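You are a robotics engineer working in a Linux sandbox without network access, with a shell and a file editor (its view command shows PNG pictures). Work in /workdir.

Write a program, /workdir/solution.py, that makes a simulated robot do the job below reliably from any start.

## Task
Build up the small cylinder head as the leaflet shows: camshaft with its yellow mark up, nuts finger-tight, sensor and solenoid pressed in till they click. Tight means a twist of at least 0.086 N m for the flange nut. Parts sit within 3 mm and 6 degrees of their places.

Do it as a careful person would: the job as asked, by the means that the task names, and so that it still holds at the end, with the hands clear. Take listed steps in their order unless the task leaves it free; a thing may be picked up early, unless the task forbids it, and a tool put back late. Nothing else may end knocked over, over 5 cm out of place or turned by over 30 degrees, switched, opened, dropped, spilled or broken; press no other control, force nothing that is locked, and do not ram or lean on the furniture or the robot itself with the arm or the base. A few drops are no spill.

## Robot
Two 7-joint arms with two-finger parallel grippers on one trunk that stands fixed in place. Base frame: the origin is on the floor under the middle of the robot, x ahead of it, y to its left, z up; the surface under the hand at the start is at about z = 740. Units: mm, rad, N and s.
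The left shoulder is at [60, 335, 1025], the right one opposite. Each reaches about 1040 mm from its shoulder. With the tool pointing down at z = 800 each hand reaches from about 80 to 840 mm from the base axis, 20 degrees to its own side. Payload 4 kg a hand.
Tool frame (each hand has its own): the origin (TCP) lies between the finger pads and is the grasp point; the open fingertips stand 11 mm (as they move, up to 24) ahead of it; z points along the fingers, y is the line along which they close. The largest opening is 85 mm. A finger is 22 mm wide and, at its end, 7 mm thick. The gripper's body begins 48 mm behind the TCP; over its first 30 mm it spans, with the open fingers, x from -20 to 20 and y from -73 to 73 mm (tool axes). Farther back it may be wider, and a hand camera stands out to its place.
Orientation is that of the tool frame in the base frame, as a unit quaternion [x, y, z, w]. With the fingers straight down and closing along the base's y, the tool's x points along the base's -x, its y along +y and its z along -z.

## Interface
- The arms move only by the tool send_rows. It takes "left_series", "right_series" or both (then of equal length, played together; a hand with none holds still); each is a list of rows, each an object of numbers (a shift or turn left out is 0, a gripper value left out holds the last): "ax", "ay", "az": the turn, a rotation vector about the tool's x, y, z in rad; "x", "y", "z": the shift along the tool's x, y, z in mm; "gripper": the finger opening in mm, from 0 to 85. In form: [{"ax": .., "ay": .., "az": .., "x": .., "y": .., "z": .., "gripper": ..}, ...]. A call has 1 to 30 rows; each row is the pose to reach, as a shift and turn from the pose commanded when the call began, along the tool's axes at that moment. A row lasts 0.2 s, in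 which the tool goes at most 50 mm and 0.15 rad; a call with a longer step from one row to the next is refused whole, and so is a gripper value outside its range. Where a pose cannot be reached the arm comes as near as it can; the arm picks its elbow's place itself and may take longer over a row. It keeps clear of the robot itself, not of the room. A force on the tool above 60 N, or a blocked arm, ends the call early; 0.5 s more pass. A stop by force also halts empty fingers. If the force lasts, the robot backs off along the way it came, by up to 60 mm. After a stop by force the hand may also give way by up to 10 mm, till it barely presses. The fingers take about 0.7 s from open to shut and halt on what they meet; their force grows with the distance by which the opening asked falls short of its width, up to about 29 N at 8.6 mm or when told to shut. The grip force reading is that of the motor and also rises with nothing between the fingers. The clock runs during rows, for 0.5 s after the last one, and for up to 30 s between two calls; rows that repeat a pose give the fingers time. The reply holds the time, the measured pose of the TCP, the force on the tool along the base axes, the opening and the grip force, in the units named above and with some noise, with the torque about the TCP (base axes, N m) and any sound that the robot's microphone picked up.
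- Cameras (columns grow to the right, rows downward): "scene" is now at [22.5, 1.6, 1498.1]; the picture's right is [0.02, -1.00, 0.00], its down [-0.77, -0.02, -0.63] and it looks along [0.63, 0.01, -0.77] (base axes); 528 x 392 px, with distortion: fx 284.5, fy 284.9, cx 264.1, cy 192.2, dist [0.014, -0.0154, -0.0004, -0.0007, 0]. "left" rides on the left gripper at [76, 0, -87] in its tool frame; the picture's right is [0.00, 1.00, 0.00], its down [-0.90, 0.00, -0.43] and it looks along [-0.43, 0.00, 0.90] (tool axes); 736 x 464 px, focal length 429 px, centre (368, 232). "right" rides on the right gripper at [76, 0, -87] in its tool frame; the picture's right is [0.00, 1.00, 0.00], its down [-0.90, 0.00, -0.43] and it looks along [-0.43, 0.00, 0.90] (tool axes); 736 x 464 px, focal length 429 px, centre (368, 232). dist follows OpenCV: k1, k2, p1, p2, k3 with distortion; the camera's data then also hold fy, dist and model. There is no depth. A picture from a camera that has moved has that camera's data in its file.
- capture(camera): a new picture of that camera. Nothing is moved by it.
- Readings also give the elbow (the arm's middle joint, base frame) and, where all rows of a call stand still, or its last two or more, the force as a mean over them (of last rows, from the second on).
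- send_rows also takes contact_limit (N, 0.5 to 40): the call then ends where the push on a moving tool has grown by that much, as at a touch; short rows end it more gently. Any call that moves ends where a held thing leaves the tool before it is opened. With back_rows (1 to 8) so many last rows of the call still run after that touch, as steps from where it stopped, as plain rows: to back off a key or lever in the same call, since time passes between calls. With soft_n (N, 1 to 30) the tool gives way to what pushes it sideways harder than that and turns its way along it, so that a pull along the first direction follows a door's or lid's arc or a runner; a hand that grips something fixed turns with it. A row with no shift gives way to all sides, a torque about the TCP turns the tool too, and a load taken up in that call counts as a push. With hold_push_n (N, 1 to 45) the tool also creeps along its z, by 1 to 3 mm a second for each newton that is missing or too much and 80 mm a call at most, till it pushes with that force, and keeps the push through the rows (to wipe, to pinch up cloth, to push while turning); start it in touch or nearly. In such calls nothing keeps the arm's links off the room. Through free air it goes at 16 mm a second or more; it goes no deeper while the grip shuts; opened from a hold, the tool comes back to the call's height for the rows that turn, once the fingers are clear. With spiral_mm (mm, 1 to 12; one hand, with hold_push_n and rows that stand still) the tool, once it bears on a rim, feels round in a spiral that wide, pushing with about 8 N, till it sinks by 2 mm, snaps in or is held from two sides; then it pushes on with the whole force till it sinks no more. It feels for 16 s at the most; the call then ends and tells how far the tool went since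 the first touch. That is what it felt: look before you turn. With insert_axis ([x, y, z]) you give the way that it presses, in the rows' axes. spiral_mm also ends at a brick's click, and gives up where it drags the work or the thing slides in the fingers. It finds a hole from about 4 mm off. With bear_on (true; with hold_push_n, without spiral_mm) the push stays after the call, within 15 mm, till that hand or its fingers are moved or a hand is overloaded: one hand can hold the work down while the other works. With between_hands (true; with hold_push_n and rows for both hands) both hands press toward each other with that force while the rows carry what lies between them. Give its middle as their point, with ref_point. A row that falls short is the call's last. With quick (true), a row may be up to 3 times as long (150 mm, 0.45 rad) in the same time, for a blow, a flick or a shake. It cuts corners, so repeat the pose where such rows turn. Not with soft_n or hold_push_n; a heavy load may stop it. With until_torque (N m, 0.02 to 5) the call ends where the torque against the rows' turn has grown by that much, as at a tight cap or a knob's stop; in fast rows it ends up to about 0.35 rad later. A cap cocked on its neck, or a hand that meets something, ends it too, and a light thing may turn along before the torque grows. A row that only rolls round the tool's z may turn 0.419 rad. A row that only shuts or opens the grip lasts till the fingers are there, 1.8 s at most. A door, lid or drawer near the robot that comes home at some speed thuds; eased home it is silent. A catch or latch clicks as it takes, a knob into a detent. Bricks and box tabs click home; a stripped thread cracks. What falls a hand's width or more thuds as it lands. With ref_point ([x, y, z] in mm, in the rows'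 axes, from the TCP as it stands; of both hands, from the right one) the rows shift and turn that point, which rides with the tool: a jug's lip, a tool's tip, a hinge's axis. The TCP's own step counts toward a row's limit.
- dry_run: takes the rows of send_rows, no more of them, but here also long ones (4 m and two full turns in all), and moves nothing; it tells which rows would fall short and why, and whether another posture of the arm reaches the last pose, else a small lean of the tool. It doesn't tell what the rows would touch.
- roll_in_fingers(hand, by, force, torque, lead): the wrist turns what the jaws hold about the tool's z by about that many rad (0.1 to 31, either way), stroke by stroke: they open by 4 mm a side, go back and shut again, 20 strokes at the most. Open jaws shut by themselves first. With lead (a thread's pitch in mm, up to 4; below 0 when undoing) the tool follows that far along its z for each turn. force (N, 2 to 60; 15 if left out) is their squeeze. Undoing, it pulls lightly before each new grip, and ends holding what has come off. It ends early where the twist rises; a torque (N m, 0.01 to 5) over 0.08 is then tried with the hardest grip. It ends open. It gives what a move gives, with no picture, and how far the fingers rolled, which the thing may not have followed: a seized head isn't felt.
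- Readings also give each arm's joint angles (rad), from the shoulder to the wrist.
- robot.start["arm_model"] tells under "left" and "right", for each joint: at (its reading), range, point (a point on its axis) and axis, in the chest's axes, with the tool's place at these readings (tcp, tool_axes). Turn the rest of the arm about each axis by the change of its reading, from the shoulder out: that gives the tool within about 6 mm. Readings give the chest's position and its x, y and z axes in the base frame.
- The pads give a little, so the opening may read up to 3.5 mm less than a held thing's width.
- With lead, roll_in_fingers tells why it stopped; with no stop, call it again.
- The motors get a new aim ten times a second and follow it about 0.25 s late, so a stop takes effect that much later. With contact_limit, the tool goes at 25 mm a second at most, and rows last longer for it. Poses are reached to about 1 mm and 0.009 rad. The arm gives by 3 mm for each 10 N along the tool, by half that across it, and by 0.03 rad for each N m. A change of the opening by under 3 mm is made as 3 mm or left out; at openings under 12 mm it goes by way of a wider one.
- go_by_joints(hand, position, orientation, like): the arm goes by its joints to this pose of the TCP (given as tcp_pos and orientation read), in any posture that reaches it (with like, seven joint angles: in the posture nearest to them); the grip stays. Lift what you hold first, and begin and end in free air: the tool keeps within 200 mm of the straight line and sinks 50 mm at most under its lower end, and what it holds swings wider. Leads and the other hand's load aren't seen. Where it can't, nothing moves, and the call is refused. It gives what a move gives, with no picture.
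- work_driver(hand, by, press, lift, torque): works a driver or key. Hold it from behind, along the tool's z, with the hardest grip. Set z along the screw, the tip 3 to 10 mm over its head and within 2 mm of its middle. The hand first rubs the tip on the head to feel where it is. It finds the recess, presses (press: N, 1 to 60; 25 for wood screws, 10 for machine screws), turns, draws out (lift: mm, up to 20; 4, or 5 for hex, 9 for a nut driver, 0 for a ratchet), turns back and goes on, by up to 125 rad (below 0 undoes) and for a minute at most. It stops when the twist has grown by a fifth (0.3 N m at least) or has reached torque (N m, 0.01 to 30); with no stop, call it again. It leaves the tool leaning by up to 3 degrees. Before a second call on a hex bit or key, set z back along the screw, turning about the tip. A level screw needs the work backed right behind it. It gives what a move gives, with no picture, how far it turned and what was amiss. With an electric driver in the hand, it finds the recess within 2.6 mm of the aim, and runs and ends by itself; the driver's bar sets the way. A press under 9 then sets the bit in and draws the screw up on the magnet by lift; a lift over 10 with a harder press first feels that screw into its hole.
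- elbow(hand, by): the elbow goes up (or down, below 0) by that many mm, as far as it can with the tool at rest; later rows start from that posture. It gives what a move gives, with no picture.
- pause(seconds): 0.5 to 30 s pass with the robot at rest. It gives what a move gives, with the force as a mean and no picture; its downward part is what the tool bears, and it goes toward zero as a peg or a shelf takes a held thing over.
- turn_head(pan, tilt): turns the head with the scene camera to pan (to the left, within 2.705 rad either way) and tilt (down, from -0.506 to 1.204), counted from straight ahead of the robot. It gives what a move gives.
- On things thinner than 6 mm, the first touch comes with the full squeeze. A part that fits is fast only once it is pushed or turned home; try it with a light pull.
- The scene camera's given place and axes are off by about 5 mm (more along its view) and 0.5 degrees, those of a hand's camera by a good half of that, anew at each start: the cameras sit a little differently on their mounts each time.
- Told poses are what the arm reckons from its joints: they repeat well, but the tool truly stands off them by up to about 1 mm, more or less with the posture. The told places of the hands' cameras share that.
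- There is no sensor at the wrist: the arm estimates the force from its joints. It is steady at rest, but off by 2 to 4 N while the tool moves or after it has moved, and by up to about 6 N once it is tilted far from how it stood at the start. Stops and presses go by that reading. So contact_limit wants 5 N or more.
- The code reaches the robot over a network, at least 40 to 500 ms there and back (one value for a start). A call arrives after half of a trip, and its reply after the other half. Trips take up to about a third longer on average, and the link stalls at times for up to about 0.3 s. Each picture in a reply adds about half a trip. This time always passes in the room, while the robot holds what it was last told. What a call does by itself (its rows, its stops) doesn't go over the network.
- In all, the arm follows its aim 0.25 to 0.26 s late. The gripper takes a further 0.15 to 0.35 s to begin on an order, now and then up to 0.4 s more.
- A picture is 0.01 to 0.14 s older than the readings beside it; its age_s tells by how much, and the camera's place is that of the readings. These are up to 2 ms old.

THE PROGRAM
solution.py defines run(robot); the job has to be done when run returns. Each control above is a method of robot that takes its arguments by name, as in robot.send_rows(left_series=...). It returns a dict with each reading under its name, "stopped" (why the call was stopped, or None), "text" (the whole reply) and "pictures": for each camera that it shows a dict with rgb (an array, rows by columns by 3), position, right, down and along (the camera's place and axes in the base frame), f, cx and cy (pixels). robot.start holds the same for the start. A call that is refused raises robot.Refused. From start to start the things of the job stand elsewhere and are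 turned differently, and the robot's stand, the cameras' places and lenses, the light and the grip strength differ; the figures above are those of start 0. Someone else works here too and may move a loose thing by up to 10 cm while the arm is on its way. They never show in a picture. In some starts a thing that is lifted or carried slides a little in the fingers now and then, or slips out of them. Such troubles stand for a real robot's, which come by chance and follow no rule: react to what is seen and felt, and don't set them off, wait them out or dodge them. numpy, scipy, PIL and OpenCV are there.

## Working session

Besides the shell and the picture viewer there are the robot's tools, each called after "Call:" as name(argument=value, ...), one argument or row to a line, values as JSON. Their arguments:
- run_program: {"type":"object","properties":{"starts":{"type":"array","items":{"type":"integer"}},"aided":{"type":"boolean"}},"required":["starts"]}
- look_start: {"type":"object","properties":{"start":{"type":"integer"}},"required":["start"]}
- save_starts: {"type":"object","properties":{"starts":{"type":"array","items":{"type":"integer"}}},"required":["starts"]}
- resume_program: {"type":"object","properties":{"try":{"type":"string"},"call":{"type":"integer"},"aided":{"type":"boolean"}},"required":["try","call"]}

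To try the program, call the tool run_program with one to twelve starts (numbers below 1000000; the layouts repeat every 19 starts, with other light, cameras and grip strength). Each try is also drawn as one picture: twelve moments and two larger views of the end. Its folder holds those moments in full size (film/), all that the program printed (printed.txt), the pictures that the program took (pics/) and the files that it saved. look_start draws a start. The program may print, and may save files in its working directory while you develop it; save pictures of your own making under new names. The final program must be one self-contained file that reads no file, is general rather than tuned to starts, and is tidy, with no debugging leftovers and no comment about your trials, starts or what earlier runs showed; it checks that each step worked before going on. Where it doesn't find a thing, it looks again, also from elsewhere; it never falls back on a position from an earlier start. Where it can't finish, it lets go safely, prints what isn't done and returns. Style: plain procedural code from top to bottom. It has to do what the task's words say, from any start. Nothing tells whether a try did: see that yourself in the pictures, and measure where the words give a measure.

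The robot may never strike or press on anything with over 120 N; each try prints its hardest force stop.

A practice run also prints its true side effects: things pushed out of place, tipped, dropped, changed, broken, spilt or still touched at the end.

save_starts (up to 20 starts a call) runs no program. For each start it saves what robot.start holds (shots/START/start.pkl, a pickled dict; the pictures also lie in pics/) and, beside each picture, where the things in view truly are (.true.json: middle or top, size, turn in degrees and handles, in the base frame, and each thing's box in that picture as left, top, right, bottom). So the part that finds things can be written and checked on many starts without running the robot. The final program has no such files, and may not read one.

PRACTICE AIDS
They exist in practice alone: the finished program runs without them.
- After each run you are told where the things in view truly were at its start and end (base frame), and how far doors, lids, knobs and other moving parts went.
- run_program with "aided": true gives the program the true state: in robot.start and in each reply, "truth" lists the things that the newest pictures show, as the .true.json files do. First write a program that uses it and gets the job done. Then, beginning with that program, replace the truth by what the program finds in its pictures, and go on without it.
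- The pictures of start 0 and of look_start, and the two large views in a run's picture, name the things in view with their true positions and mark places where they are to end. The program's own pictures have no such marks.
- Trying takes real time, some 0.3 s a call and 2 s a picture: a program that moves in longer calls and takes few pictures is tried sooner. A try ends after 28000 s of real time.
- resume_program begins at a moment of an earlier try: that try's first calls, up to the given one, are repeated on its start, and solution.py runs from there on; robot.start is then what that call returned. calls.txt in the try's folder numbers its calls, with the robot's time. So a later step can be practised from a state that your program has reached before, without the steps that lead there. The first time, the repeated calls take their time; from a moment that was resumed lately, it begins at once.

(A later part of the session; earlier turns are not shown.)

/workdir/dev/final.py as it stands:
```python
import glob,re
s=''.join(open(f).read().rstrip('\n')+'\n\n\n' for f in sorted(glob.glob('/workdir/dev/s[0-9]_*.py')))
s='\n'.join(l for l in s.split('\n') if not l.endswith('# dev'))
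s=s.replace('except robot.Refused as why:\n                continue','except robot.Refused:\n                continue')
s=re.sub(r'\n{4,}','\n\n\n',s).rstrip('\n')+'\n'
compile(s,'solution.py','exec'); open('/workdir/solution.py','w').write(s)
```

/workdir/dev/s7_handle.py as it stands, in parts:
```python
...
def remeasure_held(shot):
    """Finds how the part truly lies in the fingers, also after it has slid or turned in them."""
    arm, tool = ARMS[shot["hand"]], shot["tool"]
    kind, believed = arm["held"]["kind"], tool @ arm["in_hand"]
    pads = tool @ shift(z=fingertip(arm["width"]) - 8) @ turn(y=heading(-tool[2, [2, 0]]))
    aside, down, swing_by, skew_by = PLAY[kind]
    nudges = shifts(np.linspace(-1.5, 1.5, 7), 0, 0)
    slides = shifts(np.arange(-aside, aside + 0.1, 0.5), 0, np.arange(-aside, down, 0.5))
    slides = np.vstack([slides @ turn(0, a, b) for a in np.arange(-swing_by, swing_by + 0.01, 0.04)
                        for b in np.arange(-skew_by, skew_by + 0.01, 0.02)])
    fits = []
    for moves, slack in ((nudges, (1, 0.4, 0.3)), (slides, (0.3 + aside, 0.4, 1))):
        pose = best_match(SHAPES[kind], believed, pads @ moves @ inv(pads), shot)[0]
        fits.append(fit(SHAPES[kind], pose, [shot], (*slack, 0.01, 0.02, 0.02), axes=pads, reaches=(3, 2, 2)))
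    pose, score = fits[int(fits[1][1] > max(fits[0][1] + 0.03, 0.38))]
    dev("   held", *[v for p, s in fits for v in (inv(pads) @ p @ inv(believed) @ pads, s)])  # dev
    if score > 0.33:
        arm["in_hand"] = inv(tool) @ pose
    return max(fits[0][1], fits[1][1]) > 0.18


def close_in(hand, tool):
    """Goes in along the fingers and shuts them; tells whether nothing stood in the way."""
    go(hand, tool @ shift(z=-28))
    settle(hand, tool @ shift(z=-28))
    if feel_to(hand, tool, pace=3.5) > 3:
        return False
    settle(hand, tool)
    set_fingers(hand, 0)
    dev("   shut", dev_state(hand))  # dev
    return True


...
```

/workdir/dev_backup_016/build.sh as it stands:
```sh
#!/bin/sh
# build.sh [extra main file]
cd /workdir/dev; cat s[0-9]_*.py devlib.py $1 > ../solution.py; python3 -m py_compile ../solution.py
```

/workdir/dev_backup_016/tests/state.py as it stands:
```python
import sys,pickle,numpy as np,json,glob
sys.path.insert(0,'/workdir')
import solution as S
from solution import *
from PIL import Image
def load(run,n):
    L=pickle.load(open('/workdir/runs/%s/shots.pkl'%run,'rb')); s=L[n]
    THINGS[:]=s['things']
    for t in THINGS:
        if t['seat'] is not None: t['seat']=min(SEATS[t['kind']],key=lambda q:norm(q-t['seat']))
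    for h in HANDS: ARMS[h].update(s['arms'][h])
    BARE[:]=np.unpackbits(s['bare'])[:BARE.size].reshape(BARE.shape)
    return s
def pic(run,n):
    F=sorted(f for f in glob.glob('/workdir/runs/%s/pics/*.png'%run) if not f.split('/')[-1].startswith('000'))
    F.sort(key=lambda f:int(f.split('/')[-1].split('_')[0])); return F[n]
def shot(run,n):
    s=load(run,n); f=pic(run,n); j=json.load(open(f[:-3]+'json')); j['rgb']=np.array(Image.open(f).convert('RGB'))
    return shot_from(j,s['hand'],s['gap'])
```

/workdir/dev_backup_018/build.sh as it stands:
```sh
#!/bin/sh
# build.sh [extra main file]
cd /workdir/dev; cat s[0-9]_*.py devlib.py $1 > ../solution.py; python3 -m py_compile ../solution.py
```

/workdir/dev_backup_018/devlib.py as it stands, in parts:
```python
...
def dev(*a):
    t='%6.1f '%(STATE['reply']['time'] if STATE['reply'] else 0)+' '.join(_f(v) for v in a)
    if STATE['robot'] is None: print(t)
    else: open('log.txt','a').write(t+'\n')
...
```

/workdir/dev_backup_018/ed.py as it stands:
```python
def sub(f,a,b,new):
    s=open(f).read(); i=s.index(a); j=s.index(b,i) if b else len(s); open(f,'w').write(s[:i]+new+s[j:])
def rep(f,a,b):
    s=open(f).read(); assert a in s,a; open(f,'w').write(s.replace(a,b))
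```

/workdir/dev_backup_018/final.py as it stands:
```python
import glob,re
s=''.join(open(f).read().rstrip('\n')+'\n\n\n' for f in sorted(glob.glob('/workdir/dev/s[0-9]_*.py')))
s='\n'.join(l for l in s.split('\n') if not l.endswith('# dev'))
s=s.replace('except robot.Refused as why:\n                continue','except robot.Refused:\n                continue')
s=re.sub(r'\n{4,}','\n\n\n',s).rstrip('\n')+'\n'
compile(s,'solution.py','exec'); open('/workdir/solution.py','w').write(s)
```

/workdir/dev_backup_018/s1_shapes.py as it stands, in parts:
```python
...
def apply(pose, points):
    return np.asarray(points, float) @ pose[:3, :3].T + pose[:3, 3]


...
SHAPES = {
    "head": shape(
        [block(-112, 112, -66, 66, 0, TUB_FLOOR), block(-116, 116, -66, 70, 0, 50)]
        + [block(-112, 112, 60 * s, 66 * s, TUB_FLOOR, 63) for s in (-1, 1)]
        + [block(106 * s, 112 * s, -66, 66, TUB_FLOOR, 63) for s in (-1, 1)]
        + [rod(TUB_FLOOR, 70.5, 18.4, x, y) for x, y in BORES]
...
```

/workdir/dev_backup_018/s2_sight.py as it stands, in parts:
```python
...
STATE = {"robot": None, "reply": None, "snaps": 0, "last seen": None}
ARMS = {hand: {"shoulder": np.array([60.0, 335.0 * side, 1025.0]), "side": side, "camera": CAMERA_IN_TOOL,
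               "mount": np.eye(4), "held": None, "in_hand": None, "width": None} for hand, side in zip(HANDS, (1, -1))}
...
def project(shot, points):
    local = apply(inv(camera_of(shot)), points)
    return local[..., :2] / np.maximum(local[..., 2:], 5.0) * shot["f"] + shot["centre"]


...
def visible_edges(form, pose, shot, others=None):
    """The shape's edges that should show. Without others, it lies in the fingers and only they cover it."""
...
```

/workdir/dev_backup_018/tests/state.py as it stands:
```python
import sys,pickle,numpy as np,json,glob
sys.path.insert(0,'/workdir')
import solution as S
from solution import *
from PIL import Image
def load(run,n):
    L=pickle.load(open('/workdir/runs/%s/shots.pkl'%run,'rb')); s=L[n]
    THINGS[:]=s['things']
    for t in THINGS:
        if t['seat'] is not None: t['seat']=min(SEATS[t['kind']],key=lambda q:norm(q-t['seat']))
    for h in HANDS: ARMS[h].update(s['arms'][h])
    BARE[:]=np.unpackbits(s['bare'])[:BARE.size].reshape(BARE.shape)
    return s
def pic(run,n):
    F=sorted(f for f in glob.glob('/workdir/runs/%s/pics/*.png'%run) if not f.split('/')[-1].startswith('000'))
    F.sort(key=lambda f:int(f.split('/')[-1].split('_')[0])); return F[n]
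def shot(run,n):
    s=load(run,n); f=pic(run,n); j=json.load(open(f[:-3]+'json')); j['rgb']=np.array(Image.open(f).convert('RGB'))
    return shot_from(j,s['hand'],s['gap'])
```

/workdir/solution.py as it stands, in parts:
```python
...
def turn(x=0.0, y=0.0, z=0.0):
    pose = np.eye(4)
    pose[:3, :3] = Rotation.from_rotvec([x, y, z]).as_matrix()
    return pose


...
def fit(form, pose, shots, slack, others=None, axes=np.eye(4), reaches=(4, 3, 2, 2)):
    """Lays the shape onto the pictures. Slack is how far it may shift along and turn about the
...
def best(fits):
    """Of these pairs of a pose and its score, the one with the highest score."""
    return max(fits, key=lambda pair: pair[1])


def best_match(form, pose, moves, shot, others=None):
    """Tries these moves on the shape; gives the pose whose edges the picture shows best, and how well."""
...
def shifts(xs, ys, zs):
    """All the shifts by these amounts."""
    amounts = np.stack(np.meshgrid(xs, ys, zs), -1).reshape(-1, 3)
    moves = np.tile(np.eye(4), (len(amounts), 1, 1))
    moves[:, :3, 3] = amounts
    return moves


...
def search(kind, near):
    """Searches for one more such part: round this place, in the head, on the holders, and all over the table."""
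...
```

```bash
cd /workdir; grep "inspect tappet" runs/020_start153/log.txt; awk '$1>=893 && $1<=1260' runs/020_start163/log.txt | grep -v "shot\|things" | cut -c1-230; echo; awk '$1>=675 && $1<=1025' runs/020_start154/log.txt | grep -v "shot\|things" | cut -c1-230
```

```text
 147.2    inspect tappet [-0.05 -0.23 0.59] 0.64 true [578 112 810] tilt 0
 209.1    inspect tappet [-0.02 -0.12 0.89] 0.61 true [529 132 810] tilt 0
 266.0    inspect tappet [0.04 0.04 0.86] 0.62 true [476 154 810] tilt 0
 320.4    inspect tappet [0.11 0.13 1.38] 0.57 true [428 173 810] tilt 0
 894.0    HUNT cap [567.64 48.82 749.8] 21 4 -> [566.52 48.32 749.48] [0.99 0.11 -0.01] 0.67 true [567 48 749] tilt 90
 934.3 PLAN cap 12.79 left <[560 290 740] [120 0 0]> 66 [-173.45 14.32 0] [0.33 0]
 945.7    hover [0.37 0.17 0.24] <[0.25 -0.13 0.38] [0.01 0.02 0.16]> 0.77
 950.6    settled <[-0.23 0.11 0.62] [-0.01 0.05 0.14]>
 953.1    felt <[-0.12 0.12 0.76] [0.05 -0.11 -0.43]> p=[578.8 49.8 762.8] F=[1.7 -0.9 -0.1] T=[0.16 0.43 0.09] gap=80.4 gf=0.1 j7=-0.627
 955.8    settled <[0.27 -0.31 -0.37] [-0.01 0.05 0.14]>
 958.0    shut p=[579.5 49.9 766.6] F=[0.2 0.5 4.4] T=[0.14 0.43 0.05] gap=65.3 gf=36.7 j7=-0.634
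 960.5    reply left stopped in row 2 (left hand): the held thing left the tool |  p=[582.9 50.3 781.4] F=[1.7 2.2 -0.4] T=[-0.32 0.46 0.08] gap=0.0 gf=31.5 j7=-0.625
 960.5 LOST cap p=[582.9 50.3 781.4] F=[1.7 2.2 -0.4] T=[-0.32 0.46 0.08] gap=0.0 gf=31.5 j7=-0.625
 961.7 MISLAID cap [570.36 48.68 764.48]
 961.7 NOT TAKEN
 977.9    head <[-0.26 0.07 0.2] [-0.02 0.05 0.02]> 0.83
1034.4    HUNT cap [564.12 70.33 749.8] 21 4 -> [563.27 70.23 749.26] [0.96 0.27 0] 0.73 true [564 70 749] tilt 90
1074.7 PLAN cap 12.77 left <[530 300 740] [120 0 0]> 66 [-164.55 14.32 0] [0.32 0]
1085.8    hover [0.18 -0.19 0.16] <[-0.16 -0.23 0.13] [-0.01 -0 -0.05]> 0.82
1091.0    settled <[0.2 -0.42 0.61] [0.13 0.37 -0.28]>
1093.4    felt <[-0.15 -0.56 0.46] [-0.08 -0.13 0.34]> p=[574.9 73.8 762.8] F=[0.7 2.2 0.8] T=[-0.29 0.17 0.15] gap=80.4 gf=0.0 j7=-0.761
1096.1    settled <[-0.32 0.37 -0.01] [-0.02 -0.19 -0.11]>
1098.4    shut p=[576.6 72.8 766.8] F=[-1 4.2 4] T=[-0.37 0.27 0.21] gap=65.3 gf=38.4 j7=-0.759
1100.3    reply left stopped in row 2 (left hand): the held thing left the tool |  p=[580 73 781.1] F=[1.6 0.6 3.9] T=[-0.12 0.3 0.08] gap=4.1 gf=2.3 j7=-0.754
1100.3 LOST cap p=[580 73 781.1] F=[1.6 0.6 3.9] T=[-0.12 0.3 0.08] gap=4.1 gf=2.3 j7=-0.754
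1101.4 MISLAID cap [566.79 69.49 763.52]
1101.4 NOT TAKEN
1117.4    head <[-0.21 0.06 0.17] [0.03 0.04 0.01]> 0.83
1174.6    HUNT cap [557.14 91.17 749.79] 21 4 -> [556.29 91.01 749.22] [0.94 0.34 0.01] 0.71 true [557 91 749] tilt 90
1214.8 PLAN cap 9.67 left <[520 280 740] [-60 0 0]> 66 [-160.22 14.32 0] [0.31 0]
1225.8    hover [0.21 0.13 0.15] <[-0.15 0.05 0.25] [0 0.01 0.06]> 0.82
1231.0    settled <[-0.51 -0.23 0.1] [0.17 0.17 0.39]>
1233.3    felt <[-0.07 0.86 -0.14] [-0.34 -0.04 -0.23]> p=[564 92.9 761.4] F=[2 1.1 -0.7] T=[-0.27 0.48 0.18] gap=80.4 gf=0.1 j7=-0.794
1236.1    settled <[-0.58 -0.7 -0.12] [0.23 -0.02 -0.04]>
1238.3    shut p=[563 93.8 761] F=[2.2 0.4 -0.1] T=[-0.19 0.42 0.17] gap=66.5 gf=39.7 j7=-0.792
1242.1    bring over 0.03 80
1242.1    dry every row is in reach -0.18
1242.1    carry 16 [560 150] top 33.37 worst 1
1253.3    reply left stopped in row 15 (left hand): the force on the tool changed by as much as was asked |  p=[511.5 276.3 763.1] F=[-1.6 2.2 -0.2] T=[-0.16 -0.12 -0.43] gap=66.5 gf=39.9 j7=-1.937
1253.3    felt <[1.88 -0.75 -2.06] [-0 0 -0]> p=[511.5 276.3 763.1] F=[-1.6 2.2 -0.2] T=[-0.16 -0.12 -0.43] gap=66.5 gf=39.9 j7=-1.937
1257.0 MISLAID cap [519.14 280.68 752.77]

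 678.5    hover [-0.63 -0.05 0.03] <[-0.63 -0.01 0.03] [-3.13 -0 -0]> 0.82
 682.0    settled <[-0.33 -0.47 1.01] [-0.06 -0.12 -0.12]>
 684.0    felt <[-0.14 0.33 -0.39] [-0.06 -0.24 -0.12]> p=[546.1 -488.3 768] F=[-1 1.2 0.9] T=[-0.24 -0.12 0.09] gap=26.9 gf=0.1 j7=0.012
 686.2    settled <[-0.74 0.03 0.71] [0.05 -0.24 0.34]>
 687.6    shut p=[545.6 -488 766.9] F=[1.2 -0.2 0.8] T=[0.03 0.26 0.07] gap=12.8 gf=36.1 j7=0.016
 690.0    held <[0.01 -0.01 -0.03] [-0.02 -0.09 0.02]> 0.67 <[0.04 -0.01 -0.07] [-0.02 -0.11 0.02]> 0.67
 690.0    bring over 2.02 27
 690.0    dry every row is in reach 0.02
 690.0    carry 32 [430 -320] top 0 worst 0
 698.3    held <[-0.04 0.04 -0.01] [0.03 0.08 -0]> 0.15 <[-0.01 0.03 -0.09] [0.01 0.07 -0]> 0.15
 698.3    head <[0.63 -0.76 -0.49] [-0.05 -0.03 0]> 0.73
 698.3 NOT PLACED
 698.3    bring over 0.27 27
 698.3    dry every row is in reach -1.31
 698.3    carry 16 [440 50] top 113.2 worst 0.07
 702.5    reply right stopped in row 14 (right hand): the held thing left the tool |  p=[503.5 58.1 801.8] F=[-0.9 0.3 1] T=[-0.05 -0.08 0.04] gap=0.0 gf=29.1 j7=0.147
 702.5 LOST nut p=[503.5 58.1 801.8] F=[-0.9 0.3 1] T=[-0.05 -0.08 0.04] gap=0.0 gf=29.1 j7=0.147
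 703.3 MISLAID nut [504.02 58.71 781.25]
 709.7    head <[-0.09 -0.15 -0.37] [0 0.02 0]> 0.83
 710.8    head <[-0.01 0.03 -0.07] [-0 0.02 -0]> 0.83
 759.0    HUNT nut [454.26 53.18 746] 21 4 -> [455.72 52.54 748.27] [-0.99 0.1 -0.04] 0.5 true [456 53 747] tilt 90
 775.4 PLAN nut 18.13 left <[550 100 740] [0 0 0]> 19 [-50.51 28.65 0] [0.79 1.1]
 787.7    hover [-0.85 -0.21 -0.08] <[0.05 0.29 0.83] [0.03 -0.01 1.04]> 0.62
 791.2    settled <[-0.1 0.19 0.03] [0 -0.05 -0.23]>
 793.2    felt <[-0.6 -0.07 -0.01] [0 -0.05 -0.23]> p=[448.7 61.1 768.9] F=[-0.3 0.2 -0.9] T=[-0.15 0.02 0.22] gap=32.8 gf=0.2 j7=-1.901
 795.3    settled <[-0.31 0.2 0.17] [0.35 0.21 -0.14]>
 796.7    shut p=[448.3 61.2 770.8] F=[-1.6 0 3.6] T=[-0.05 -0.08 0.01] gap=13.3 gf=36.0 j7=-1.894
 798.1    reply left stopped in row 3 (left hand): the held thing left the tool |  p=[448.9 61.5 791] F=[-0.1 -1.1 -1.3] T=[0.11 -0.12 0.02] gap=0.0 gf=29.2 j7=-1.873
 798.1 LOST nut p=[448.9 61.5 791] F=[-0.1 -1.1 -1.3] T=[0.11 -0.12 0.02] gap=0.0 gf=29.2 j7=-1.873
 798.9 MISLAID nut [455.23 52.56 768.45]
 798.9 NOT TAKEN
 814.2    head <[-0.31 0.18 0.14] [-0.01 0.01 0]> 0.82
 863.3    HUNT nut [453.67 50.56 745.99] 21 4 -> [454.65 49.91 747.7] [-0.55 0.82 -0.18] 0.47 true [455 50 748] tilt 101
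 879.2 PLAN nut 11.56 right <[610 100 740] [0 0 0]> 13 [-55.94 14.32 -0] [0.5 0]
 899.3    hover [0.4 -0.24 -0.05] <[0.02 -0.23 -0.41] [-0.3 0.76 -1.45]> 0.56
 901.8    settled <[0.25 -0.08 0.18] [-0.21 -0.1 -0.08]>
 903.8    felt <[0.43 -0.35 0] [0.44 -0.01 0.06]> p=[446.2 61.1 768.1] F=[-0.3 1.1 1] T=[-0.19 -0.08 0.12] gap=27.2 gf=0.1 j7=0.85
 905.9    settled <[-0.59 -0.13 -0.36] [-0.06 -0.01 -0]>
 907.3    shut p=[448.6 64.1 775.4] F=[1.1 5.1 9.5] T=[-0.43 -0.17 0.02] gap=0.0 gf=25.8 j7=0.857
 910.8 NOT TAKEN
 910.8 MISLAID nut [454.65 49.91 747.7]
 918.7    head <[0.07 -0.05 -0.14] [-0 0.01 0]> 0.83
 966.8    HUNT nut [463 52.83 745.98] 21 4 -> [462.68 52.1 748.65] [-0.64 0.77 0.03] 0.42 true [463 52 747] tilt 90
 982.8 PLAN nut 9.8 left <[550 100 740] [0 0 0]> 13 [-50.44 14.32 0] [0.29 0]
 996.4    hover [-1.15 0.56 -0.01] <[0.05 0.53 1.17] [0.05 0.02 -1.63]> 0.64
 999.9    settled <[0.26 0.38 -0.14] [0.09 0.35 -0.03]>
1002.1    felt <[0.11 0.08 0.28] [-0.23 -0.07 -0.01]> p=[452.2 63.2 768.9] F=[0.4 -0.8 0] T=[0.09 0.1 0.21] gap=27.5 gf=0.0 j7=-2.592
1002.1    settled <[0.11 0.08 0.28] [-0.23 -0.07 -0.01]>
1003.4    shut p=[452.1 63.2 769] F=[0.3 -0.7 0.2] T=[0.07 0.1 0.2] gap=12.8 gf=35.7 j7=-2.592
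1005.8    bring over 0.34 27
1005.8    dry left hand would fall short: row 8, 9, 10, 11, 12, 13, 14, 15, 16, 17, 18, 19, 20, 21, 22, 23 (row 8: joint 6, 7 at its end (1 is at the shoulder); short by 2.0 mm and 0.087 rad; another posture of the arm reaches the
1005.8    dry every row is in reach 2.2
1005.8    carry 28 [490 80] top 15.09 worst 1.33
1019.0    reply left stopped in row 15 (left hand): the force on the tool changed by as much as was asked |  p=[535.2 100.2 770.1] F=[-1 -1.1 0.3] T=[0.1 -0.22 0.3] gap=12.8 gf=36.2 j7=-2.882
1019.0    felt <[3.5 -0.51 -2.14] [-0 0.1 -0]> p=[535.2 100.2 770.1] F=[-1 -1.1 0.3] T=[0.1 -0.22 0.3] gap=12.8 gf=36.2 j7=-2.882
1022.0 MISLAID nut [550.07 100.36 750.27]
```

```bash
cd /workdir; grep -B1 "698.3    held\|690.0    held" runs/020_start154/log.txt | cut -c1-100; cd dev; ./build.sh; cat > tests/k5.py <<'P'
from state import *
import re
run=sys.argv[1]; tiles=[]
for n in map(int,sys.argv[2:]):
    sh=shot(run,n); STATE['reply']={'time':0}
    arm,tool=ARMS[sh['hand']],sh['tool']; believed=tool@arm['in_hand']
    im=np.array(Image.open(pic(run,n)).convert('RGB')); big=cv2.resize(im,None,fx=4,fy=4,interpolation=cv2.INTER_CUBIC)
    Q=project(sh,apply(believed,visible_edges(SHAPES[arm['held']['kind']],believed,sh)[:,:3]))
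    for q in Q: cv2.circle(big,tuple(np.round(q*4+1.5).astype(int).tolist()),1,(255,0,0),-1)
    c=(Q.mean(0)*4).astype(int)
    tiles.append(np.hstack([im,big[c[1]-232:c[1]+232,c[0]-250:c[0]+250]]))
Image.fromarray(np.vstack(tiles)).save('/tmp/a.png')
P
cd tests; N=$(grep -B1 "698.3    held\|690.0    held" /workdir/runs/020_start154/log.txt | grep shot | awk '{print $3}'); python3 k5.py 020_start154 $N; cd ..; python3 final.py; grep "held" /workdir/runs/020_start154/log.txt | awk '{printf "%s:%s ", $1, $9}'
```

```text
 690.0       shot 71 right
 690.0    held <[0.01 -0.01 -0.03] [-0.02 -0.09 0.02]> 0.67 <[0.04 -0.01 -0.07] [-0.02 -0.11 0.02]> 
--
 698.3       shot 72 right
 698.3    held <[-0.04 0.04 -0.01] [0.03 0.08 -0]> 0.15 <[-0.01 0.03 -0.09] [0.01 0.07 -0]> 0.15
144.0:0.68 151.1:0.75 152.3:0.73 189.2:0.66 196.7:0.68 200.0:0.74 242.1:0.73 247.3:0.67 250.6:0.64 309.6:0.53 316.3:0.61 318.6:0.73 366.2:0.54 374.5:0.38 376.9:0.58 465.4:hand): 565.2:0.77 569.5:0.71 573.1:0.65 625.4:0.78 633.8:0.7 637.4:0.72 690.0:0.67 698.3:0.15 702.5:hand): 798.1:hand): 1115.9:0.72 1120.2:0.6 1123.5:0.61 1361.6:0.66 1366.9:0.54 1370.2:0.51 1601.2:0.7 1607.8:0.58 1611.1:0.55 1845.3:0.68 1848.0:hand): 1923.4:0.78 1930.9:0.5 1934.2:0.52 2251.4:0.67 2259.7:0.59 2262.3:0.64 2407.4:0.6 2410.7:hand): 2564.0:0.66 2568.0:hand): 2714.3:0.64 2720.2:0.53 2722.7:0.53 
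```

View /tmp/a.png

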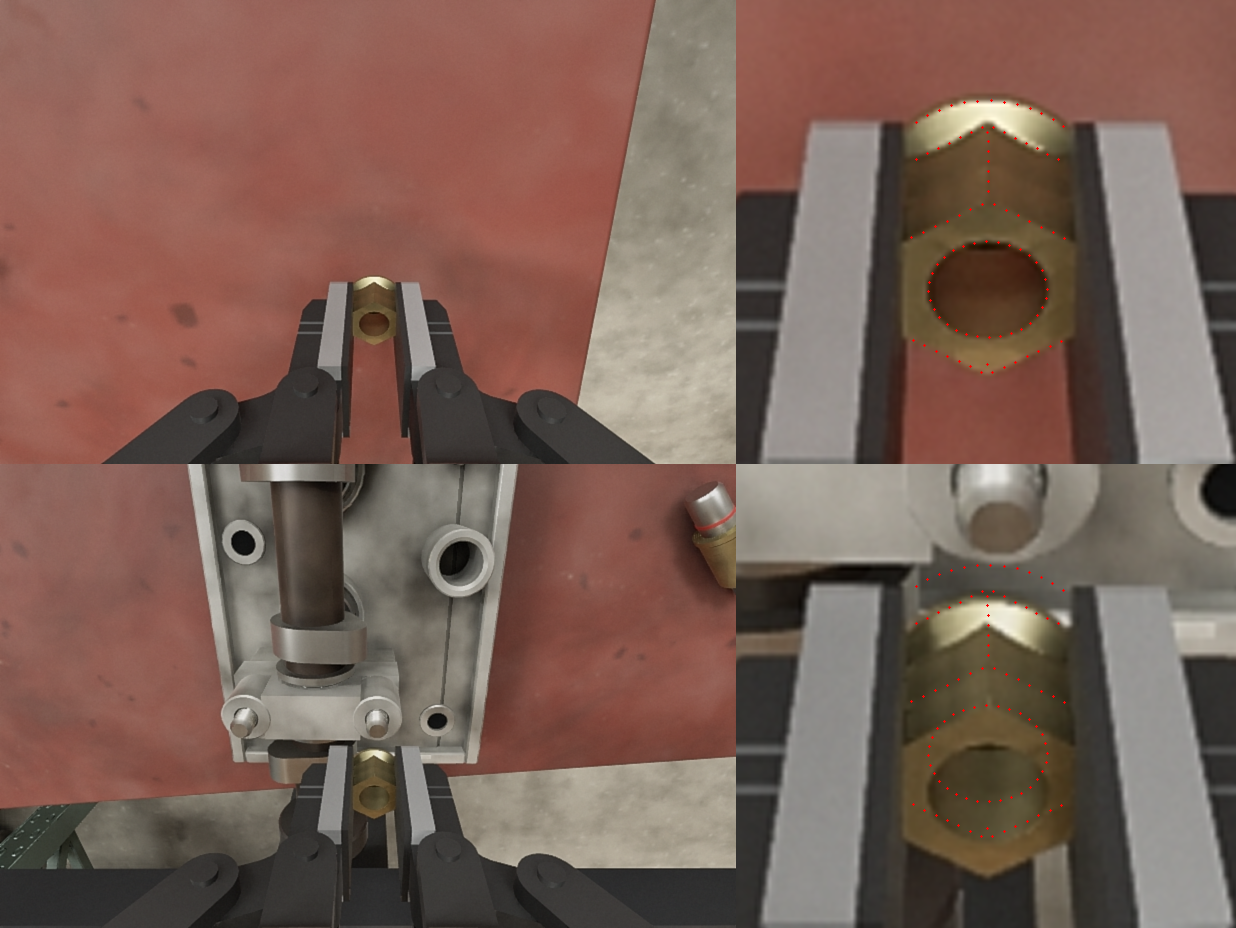

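```bash
cd /workdir/dev; python3 - <<'P'
from ed import *
rep('s7_handle.py','nudges = shifts(np.linspace(-1.5, 1.5, 7), 0, 0)','nudges = shifts(np.arange(-6, 6.1, 0.5), 0, 0)')
P
./build.sh; cat > tests/k4.py <<'P'
from state import *
import re,os,time,io,contextlib,state
_c={}
_l=pickle.load
def cached(f):
    if f.name not in _c: _c.clear(); _c[f.name]=_l(f)
    return _c[f.name]
state.pickle.load=cached
tot={}
for f in sorted(glob.glob('/workdir/runs/0[12]*_*/log.txt'))[int(sys.argv[1])::2]:
    run=f.split('/')[-2]; kind=None; last=None
    if run<'014': continue
    for l in open(f):
        m=re.search(r'PLAN (\w+)',l)
        if m: kind=m[1]
        m=re.search(r'shot (\d+)',l)
        if m: last=int(m[1])
        m=re.search(r'held <\[(.*?)\] \[(.*?)\]> (\S+) <\[(.*?)\] \[(.*?)\]> (\S+)',l)
        if m:
            sh=shot(run,last); STATE['reply']={'time':0}; arm=ARMS[sh['hand']]
            b=io.StringIO(); t=time.time()
            with contextlib.redirect_stdout(b): remeasure_held(sh)
            tot.setdefault(kind,[]).append(time.time()-t)
            n=re.search(r'held <\[(.*?)\] \[(.*?)\]> (\S+) <\[(.*?)\] \[(.*?)\]> (\S+)',b.getvalue())
            ad=lambda m: float(m[6])>max(float(m[3])+0.03,0.38)
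            pos=lambda m: np.array(m[4 if ad(m) else 1].split(),float)
            if norm(pos(m)-pos(n))>0.3 or max(float(n[3]),float(n[6]))<0.42 or abs(float(m[3])-float(n[3]))>0.03: print(run,last,kind,'OLD',m[1],m[3],'|',m[4],m[6],'NEW',n[1],n[3],'|',n[4],n[6],flush=True)
print({k:(len(v),round(float(np.mean(v)),2)) for k,v in tot.items()})
P
cp ../solution.py /tmp/solution.py; python3 final.py; cd tests; sed -i "s#sys.path.insert(0,'/workdir')#sys.path.insert(0,'/tmp')#" state.py; (timeout 570 python3 k4.py 0 > /tmp/o0 2>&1 & timeout 570 python3 k4.py 1 > /tmp/o1 2>&1; wait); cat /tmp/o0 /tmp/o1 | sort
```

```text
014_start103 68 nut OLD -1.68 0 0.02 0.4 | -0.08 -0.04 2.07 0.27 NEW -1.68 0 0.02 0.4 | -0.08 -0.04 2.07 0.27
014_start111 62 cap OLD 1.94 0.07 0.01 0.31 | 0.86 -0.13 1.03 0.25 NEW 1.94 0.07 0.01 0.31 | -0.2 0.01 -0.08 0.75
014_start111 63 cap OLD 1.95 0.08 0.02 0.33 | 0.79 -0.07 1.25 0.22 NEW 1.95 0.08 0.02 0.33 | -0.21 0.01 -0.06 0.8
015_start100 60 nut OLD -0.01 0.04 0.03 0.4 | -0.02 0.03 0.08 0.41 NEW -0.01 0.04 0.03 0.4 | -0.02 0.03 0.08 0.41
015_start100 88 sensor OLD -0.07 -0.01 0.08 0.39 | 0.27 -0 0.06 0.38 NEW -0.07 -0.01 0.08 0.39 | 0.27 -0 0.06 0.38
015_start100 89 sensor OLD -0.42 -0.04 0.09 0.4 | -1.39 -0 0.28 0.36 NEW -0.42 -0.04 0.09 0.4 | -1.39 -0 0.28 0.36
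015_start105 76 nut OLD -1.03 -0.08 0.01 0.29 | -0.04 -0.12 -0.57 0.28 NEW -1.03 -0.08 0.01 0.29 | -0.04 -0.12 -0.57 0.28
015_start105 90 nut OLD 0.04 -0.03 0.01 0.41 | -0 -0.02 0.07 0.41 NEW 0.04 -0.03 0.01 0.41 | -0 -0.02 0.07 0.41
015_start106 97 sensor OLD -1.18 -0.07 0.22 0.38 | -2.13 -0.05 0.51 0.38 NEW -1.18 -0.07 0.22 0.38 | -2.13 -0.05 0.51 0.38
015_start106 98 sensor OLD -0.19 0.02 0.1 0.36 | -0.6 0.03 0.21 0.36 NEW -0.19 0.02 0.1 0.36 | -0.6 0.03 0.21 0.36
015_start107 82 nut OLD 0.16 0.01 -0.01 0.39 | 0.03 0 0.16 0.38 NEW 0.16 0.01 -0.01 0.39 | 0.03 0 0.16 0.38
015_start110 65 nut OLD -0.03 0 -0.02 0.39 | 0.01 -0.01 -0.09 0.4 NEW -0.03 0 -0.02 0.39 | 0.01 -0.01 -0.09 0.4
015_start110 66 nut OLD -0.03 0.03 -0 0.41 | -0.01 0.03 -0.03 0.41 NEW -0.03 0.03 -0 0.41 | -0.01 0.03 -0.03 0.41
015_start113 51 cap OLD 0.92 0.08 0.01 0.22 | 0.52 -0.28 1.48 0.27 NEW 0.92 0.08 0.01 0.22 | 0.2 -0.05 -0.28 0.77
015_start113 52 cap OLD 1.61 -0.02 0.01 0.32 | -0.51 0.01 -0.16 0.29 NEW 2.07 0.02 -0.01 0.31 | 0.17 -0.03 -0.29 0.78
015_start114 60 cap OLD 1.67 -0.01 -0.02 0.25 | 0.53 0.03 0.51 0.22 NEW 1.89 -0.02 -0.04 0.27 | 0.1 -0.02 -0.31 0.7
015_start114 61 cap OLD 1.64 -0.02 -0.02 0.3 | 0.26 0.08 0.45 0.26 NEW 1.79 -0.03 -0.03 0.3 | 0.07 -0.02 -0.28 0.69
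016_start115 203 sensor OLD 1.55 -0.43 -0.02 0.17 | 4.07 0.1 -1.33 0.21 NEW 6.36 -0.3 0.01 0.18 | 4.07 0.1 -1.33 0.21
016_start116 45 cap OLD 1.48 -0.08 0 0.13 | 1.01 0.28 2.59 0.25 NEW 3.02 -0.17 -0.01 0.31 | 0.01 -0.02 -0.06 0.64
016_start116 46 cap OLD 0.06 0.01 -0.01 0.13 | 0.6 0.3 4.16 0.22 NEW 4.5 -0.34 0.03 0.28 | 0.02 -0.02 0.04 0.68
016_start118 120 nut OLD 0.01 0.04 0.01 0.39 | -0.01 0.05 0.04 0.39 NEW 0.01 0.04 0.01 0.39 | -0.01 0.05 0.04 0.39
016_start118 146 solenoid OLD 1.56 0.14 0.21 0.23 | -0.14 0.1 2.88 0.48 NEW 5.42 -0.17 0.38 0.31 | -0.14 0.1 2.88 0.48
016_start124 185 solenoid OLD 0.86 -0 0.06 0.59 | 0.21 0.01 0.1 0.61 NEW 1.19 -0.01 0.05 0.57 | 0.21 0.01 0.1 0.61
019_start144 91 solenoid OLD 0.86 -0.02 0.46 0.68 | 0.27 -0.02 0.53 0.69 NEW 1.37 -0.02 0.44 0.65 | 0.27 -0.02 0.53 0.69
019_start145 139 solenoid OLD 1.81 -0.14 0.07 0.33 | -0.66 -0.06 3.77 0.68 NEW 5.69 -0.15 0.19 0.43 | -0.66 -0.06 3.77 0.68
019_start145 52 cap OLD 1.42 -0.1 0.02 0.15 | 0.59 0.04 8.64 0.37 NEW 6.6 0.2 0 0.26 | -0.46 -0.16 11.03 0.8
019_start145 93 cap OLD 0.43 0.06 -0.02 0.11 | 0.58 0.05 7.27 0.89 NEW 5.31 -0.01 0.05 0.24 | 0.58 0.05 7.27 0.89
019_start147 119 sensor OLD 1.58 0.06 0.08 0.32 | -1.38 -0.04 2.95 0.54 NEW 3.33 0.05 0.12 0.36 | -1.38 -0.04 2.95 0.54
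020_start154 72 nut OLD -0.04 0.04 -0.01 0.15 | -0.01 0.03 -0.09 0.15 NEW -3.35 -0.03 -0.04 0.52 | -0.01 0.03 -0.09 0.15
020_start155 72 nut OLD 0.59 -0.04 -0 0.4 | 0.01 -0.01 0.85 0.38 NEW 0.59 -0.04 -0 0.4 | 0.01 -0.01 0.85 0.38
020_start156 91 solenoid OLD 0.85 0.01 0.18 0.65 | 0.17 0.01 0.26 0.67 NEW 1.36 -0 0.15 0.62 | 0.17 0.01 0.26 0.67
020_start163 140 solenoid OLD 0.58 -0.03 0.56 0.54 | -3.31 -0.09 3.31 0.4 NEW 4.68 -0.12 0.3 0.44 | -3.31 -0.09 3.31 0.4
020_start164 76 nut OLD 0.05 0.01 -0 0.31 | 0.02 0.01 0.04 0.31 NEW 0.05 0.01 -0 0.31 | 0.02 0.01 0.04 0.31
020_start164 77 nut OLD 0.06 0.08 0.03 0.38 | -0.01 0.08 0.14 0.39 NEW 0.06 0.08 0.03 0.38 | -0.01 0.08 0.14 0.39
{'tappet': (316, 0.01), 'camshaft': (88, 0.08), 'cap': (151, 0.26), 'nut': (304, 0.01), 'sensor': (78, 0.21), 'solenoid': (76, 0.22)}
{'tappet': (316, 0.01), 'camshaft': (91, 0.09), 'cap': (160, 0.26), 'nut': (310, 0.01), 'sensor': (81, 0.21), 'solenoid': (77, 0.23)}
```

```bash
cd /workdir/dev; python3 - <<'P'
from ed import *
sub('s7_handle.py','    nudges = shifts(','def close_in','''    nudges, shoves = (shifts(np.arange(-span, span + 0.1, 0.5), 0, 0) for span in (1.5, 6))
    slides = shifts(np.arange(-aside, aside + 0.1, 0.5), 0, np.arange(-aside, down, 0.5))
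    slides = np.vstack([slides @ turn(0, a, b) for a in np.arange(-swing_by, swing_by + 0.01, 0.04)
                        for b in np.arange(-skew_by, skew_by + 0.01, 0.02)])
    fits = []
    for moves, slack in ((nudges, (1, 0.4, 0.3)), (slides, (0.3 + aside, 0.4, 1)), (shoves, (1, 0.4, 0.3))):
        pose = best_match(SHAPES[kind], believed, pads @ moves @ inv(pads), shot)[0]
        fits.append(fit(SHAPES[kind], pose, [shot], (*slack, 0.01, 0.02, 0.02), axes=pads, reaches=(3, 2, 2)))
    pose, score = best(fits) if best(fits)[1] > max(fits[0][1] + 0.03, 0.38) else fits[0]
    dev("   held", *[v for p, s in fits for v in (inv(pads) @ p @ inv(believed) @ pads, s)])  # dev
    if score > 0.33:
        arm["in_hand"] = inv(tool) @ pose
    return best(fits)[1] > 0.18


''')
P
./build.sh; cp ../solution.py /tmp/solution.py; python3 final.py; cd tests; cat > k6.py <<'P'
from state import *
tiles=[]
for run,n in (('014_start103',68),('015_start105',76),('020_start164',76),('020_start155',72),('015_start106',98),('015_start100',89)):
    sh=shot(run,n); STATE['reply']={'time':0}
    arm,tool=ARMS[sh['hand']],sh['tool']; remeasure_held(sh); believed=tool@arm['in_hand']
    im=np.array(Image.open(pic(run,n)).convert('RGB')); k=4 if arm['held']['kind']=='nut' else 2; big=cv2.resize(np.pad(im,((100,100),(0,0),(0,0))),None,fx=k,fy=k,interpolation=cv2.INTER_CUBIC)
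    Q=project(sh,apply(believed,visible_edges(SHAPES[arm['held']['kind']],believed,sh)[:,:3]))+[0,100]
    for q in Q: cv2.circle(big,tuple(np.round(q*k+(k-1)/2).astype(int).tolist()),1,(255,0,0),-1)
    c=(Q.mean(0)*k).astype(int)
    tiles.append(big[c[1]-220:c[1]+220,c[0]-200:c[0]+200])
Image.fromarray(np.vstack([np.hstack(tiles[:3]),np.hstack(tiles[3:])])).save('/tmp/a.png')
P
python3 k6.py
```

```text
   0.0    held <[-1.68 0 0.02] [0.04 0.51 -0.01]> 0.4 <[-0.08 -0.04 2.07] [-0.01 0.15 -0.01]> 0.27 <[-1.68 0 0.02] [0.04 0.51 -0.01]> 0.4
   0.0    held <[-1.03 -0.08 0.01] [0.01 -0.38 -0.02]> 0.29 <[-0.04 -0.12 -0.57] [-0 -0.16 -0.02]> 0.28 <[-1.03 -0.08 0.01] [0.01 -0.38 -0.02]> 0.29
   0.0    held <[0.05 0.01 -0] [-0.02 -0.03 0]> 0.31 <[0.02 0.01 0.04] [-0.02 -0.03 0]> 0.31 <[0.05 0.01 -0] [-0.02 -0.03 0]> 0.31
   0.0    held <[0.59 -0.04 -0] [-0.01 0.07 0]> 0.4 <[0.01 -0.01 0.85] [-0.01 0.13 0]> 0.38 <[0.59 -0.04 -0] [-0.01 0.07 0]> 0.4
   0.0    held <[-0.19 0.02 0.1] [-0.01 -0.49 0.01]> 0.36 <[-0.6 0.03 0.21] [-0 -0.34 0.04]> 0.36 <[-0.19 0.02 0.1] [-0.01 -0.49 0.01]> 0.36
   0.0    held <[-0.42 -0.04 0.09] [0 -0.24 0.07]> 0.4 <[-1.39 -0 0.28] [0.01 1.25 0.1]> 0.36 <[-0.42 -0.04 0.09] [0 -0.24 0.07]> 0.4
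```

View /tmp/a.png

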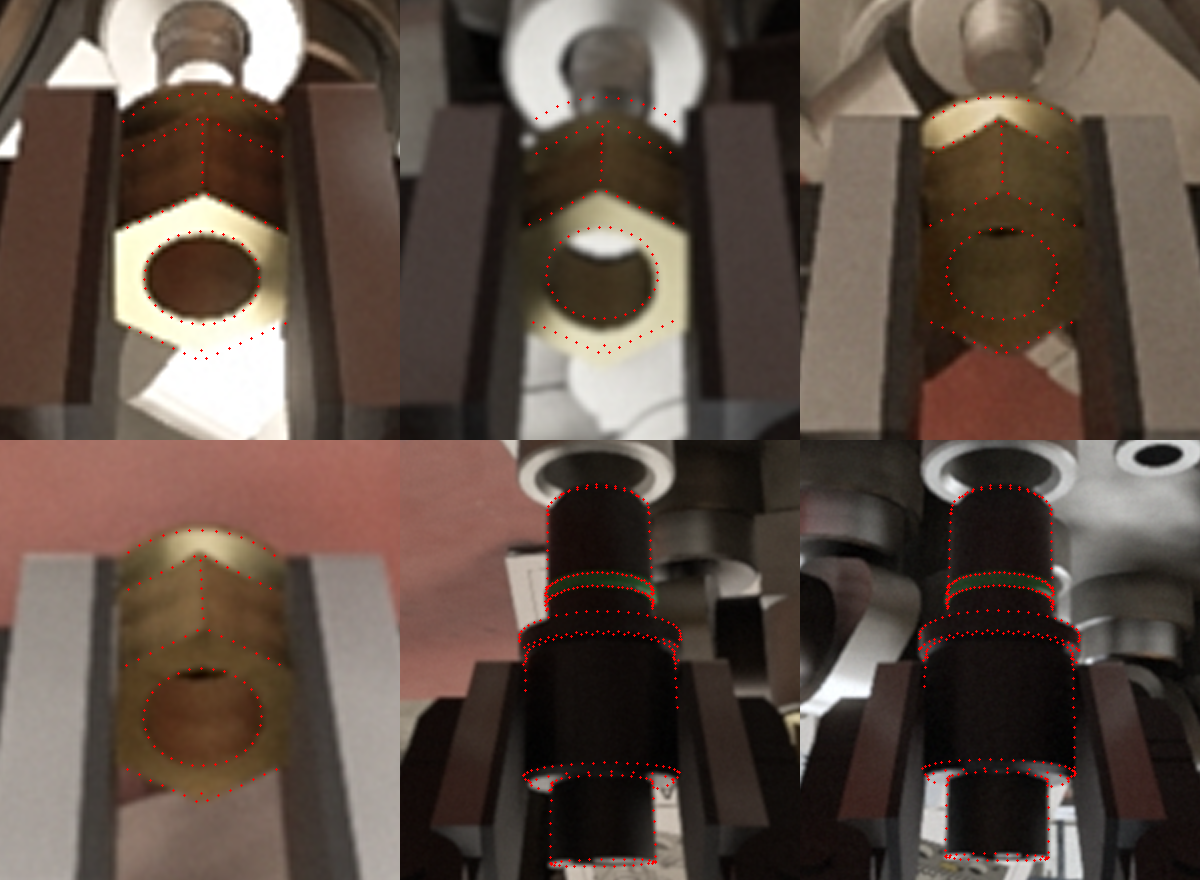

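```bash
cd /workdir; grep -B12 -A22 "969.6    held" runs/015_start105/log.txt | grep -v "shot\|things" | cut -c1-220; grep -h -c "first turn" runs/019_*/log.txt runs/020_*/log.txt | tr '\n' ' '; grep -h -c "proud nut" runs/019_*/log.txt runs/020_*/log.txt | tr '\n' ' '
```

```text
 950.0    held <[0.01 -0.02 -0.01] [0.06 0.06 0]> 0.44 <[0 -0.02 -0] [0.06 0.05 0]> 0.44
 950.0    head <[-0.94 -0.76 0.91] [0.02 -0 -0.01]> 0.68
 954.4    settled <[-0.02 0.28 -0.07] [0.19 0.22 -0.32]>
 954.4    held <[-0.01 0.01 -0] [0.07 -0.02 -0.01]> 0.46 <[-0 0.01 -0.02] [0.07 -0.02 -0.01]> 0.46
 954.4    head <[0.12 -0.1 -0.19] [0.01 0 0]> 0.71
 958.5    settled <[-0.63 -0.02 0.44] [-0.31 0.09 -0.3]>
 960.6    felt <[0.23 0.2 -3.57] [0.27 0.23 0.26]> p=[500.1 92 894.4] F=[-0.3 -1.3 5.6] T=[0.08 -0.05 0.14] gap=13.3 gf=40.9 j7=-0.548
 960.6    proud nut 7.56
 965.4    first turn 2.3 [-1.6 -1.6 0.3] p=[498.5 90.4 894.7] F=[-1 -4.2 5.6] T=[0.14 -0.02 0.2] gap=12.8 gf=40.5 j7=-2.574
 968.2    felt <[-1.1 -0.23 2.2] [-0.09 -0.16 -0.02]> p=[499 91.4 899.5] F=[-0.3 -0.6 -0.8] T=[0.28 -0.18 0.17] gap=12.8 gf=40.4 j7=-2.571
 969.6    held <[-1.03 -0.08 0.01] [0.01 -0.38 -0.02]> 0.29 <[-0.04 -0.12 -0.57] [-0 -0.16 -0.02]> 0.28
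 969.6    head <[-0.21 0.21 0.26] [0.05 0.05 0]> 0.58
 977.2    settled <[0.24 -0.43 0.05] [-0.15 0.24 0.04]>
 979.1    reply right stopped in row 5 (right hand): the force on the tool changed by as much as was asked |  p=[500 91.8 894] F=[0.8 -0.6 2.3] T=[0.34 0.06 0.24] gap=12.8 gf=40.9 j7=-0.504
 979.1    felt <[0.08 0.05 -2.95] [-0.15 -0.51 -0.13]> p=[500 91.8 894] F=[0.8 -0.6 2.3] T=[0.34 0.06 0.24] gap=12.8 gf=40.9 j7=-0.504
 979.1    proud nut 6.95
 996.5    reply right None | the right tool went since the first touch: [-0.2, 0.1, -0.3] p=[499.8 92 893.7] F=[1.3 -7 5.6] T=[0.33 -0.06 0.27] gap=12.8 gf=40.3 j7=-0.494
 996.5    pushed 5 [-0.2 0.2 -0.3] p=[499.8 92 893.7] F=[1.3 -7 5.6] T=[0.33 -0.06 0.27] gap=12.8 gf=40.3 j7=-0.494
1001.4    first turn 2.36 [-1 -1.3 -0.4] p=[498.8 90.7 893.3] F=[0.1 -6.3 3.3] T=[0.02 0.04 0.05] gap=12.8 gf=41.1 j7=-2.508
1004.2    felt <[-0.1 -0.13 7] [0 0 0]> p=[498.9 90.8 893.3] F=[2.5 -3.9 -6.4] T=[0.14 -0.08 0.06] gap=12.8 gf=40.4 j7=-2.508
1018.5    settled <[1.27 0.24 -0.04] [0.03 0 0]>
1020.5    felt <[-0.93 -0.68 0.06] [-0 0 -0]> p=[499.1 92.8 894.6] F=[0.2 -0.6 0.8] T=[0.2 -0.04 0.12] gap=23.2 gf=0.0 j7=-1.7
1080.8    reply right None | fingers rolled: 14.137 | strokes: 6 p=[498.6 90.5 892.4] F=[0.7 0.3 0] T=[0.16 0.04 0.04] gap=21.2 gf=0.1 j7=-2.892
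1080.8    rolled 4.29 [-0.67 -1.16 4.84]
1082.0    felt <[0.45 0.78 -0.56] [0 -0.06 0.15]> p=[498.4 91.9 892.4] F=[0.3 -0.1 -0.1] T=[0.21 -0.11 0.03] gap=21.2 gf=0.0 j7=-2.899
1153.2    reply right None | fingers rolled: 15.708 | strokes: 6 p=[498.7 91.3 889.7] F=[1 -1.3 -0.1] T=[0.26 0.13 0.06] gap=20.0 gf=0.1 j7=-2.873
1153.2    rolled 1.16 [-0.57 -0.36 2.14]
1154.4    felt <[0.1 0.43 -0.38] [-0.04 -0.26 -0.02]> p=[498.9 91.9 889.1] F=[0.2 -0.2 0.6] T=[0.22 0.01 0.14] gap=20.0 gf=0.0 j7=-2.875
1192.9    reply right the twist at the wrist rose to the torque asked for | fingers rolled: 5.603 | strokes: 4 p=[498.3 92 887.6] F=[-0.6 -0.7 0] T=[0.13 -0.1 0.04] gap=20.0 gf=0.0 j7=-1.44
1192.9    rolled 0.05 [-0.97 0.34 0.04]
1194.3    TIGHT
1197.4    head <[-0.05 -0.49 -0.06] [-0.03 0.03 -0.04]> 0.7
4 4 5 4 4 4 4 4 4 4 4 4 4 4 4 4 4 4 4 4 4 4 5 4 4 4 5 4 4 4 4 4 4 4 4 4 4 4 4 4 4 4 4 4 4 4 5 4 
```

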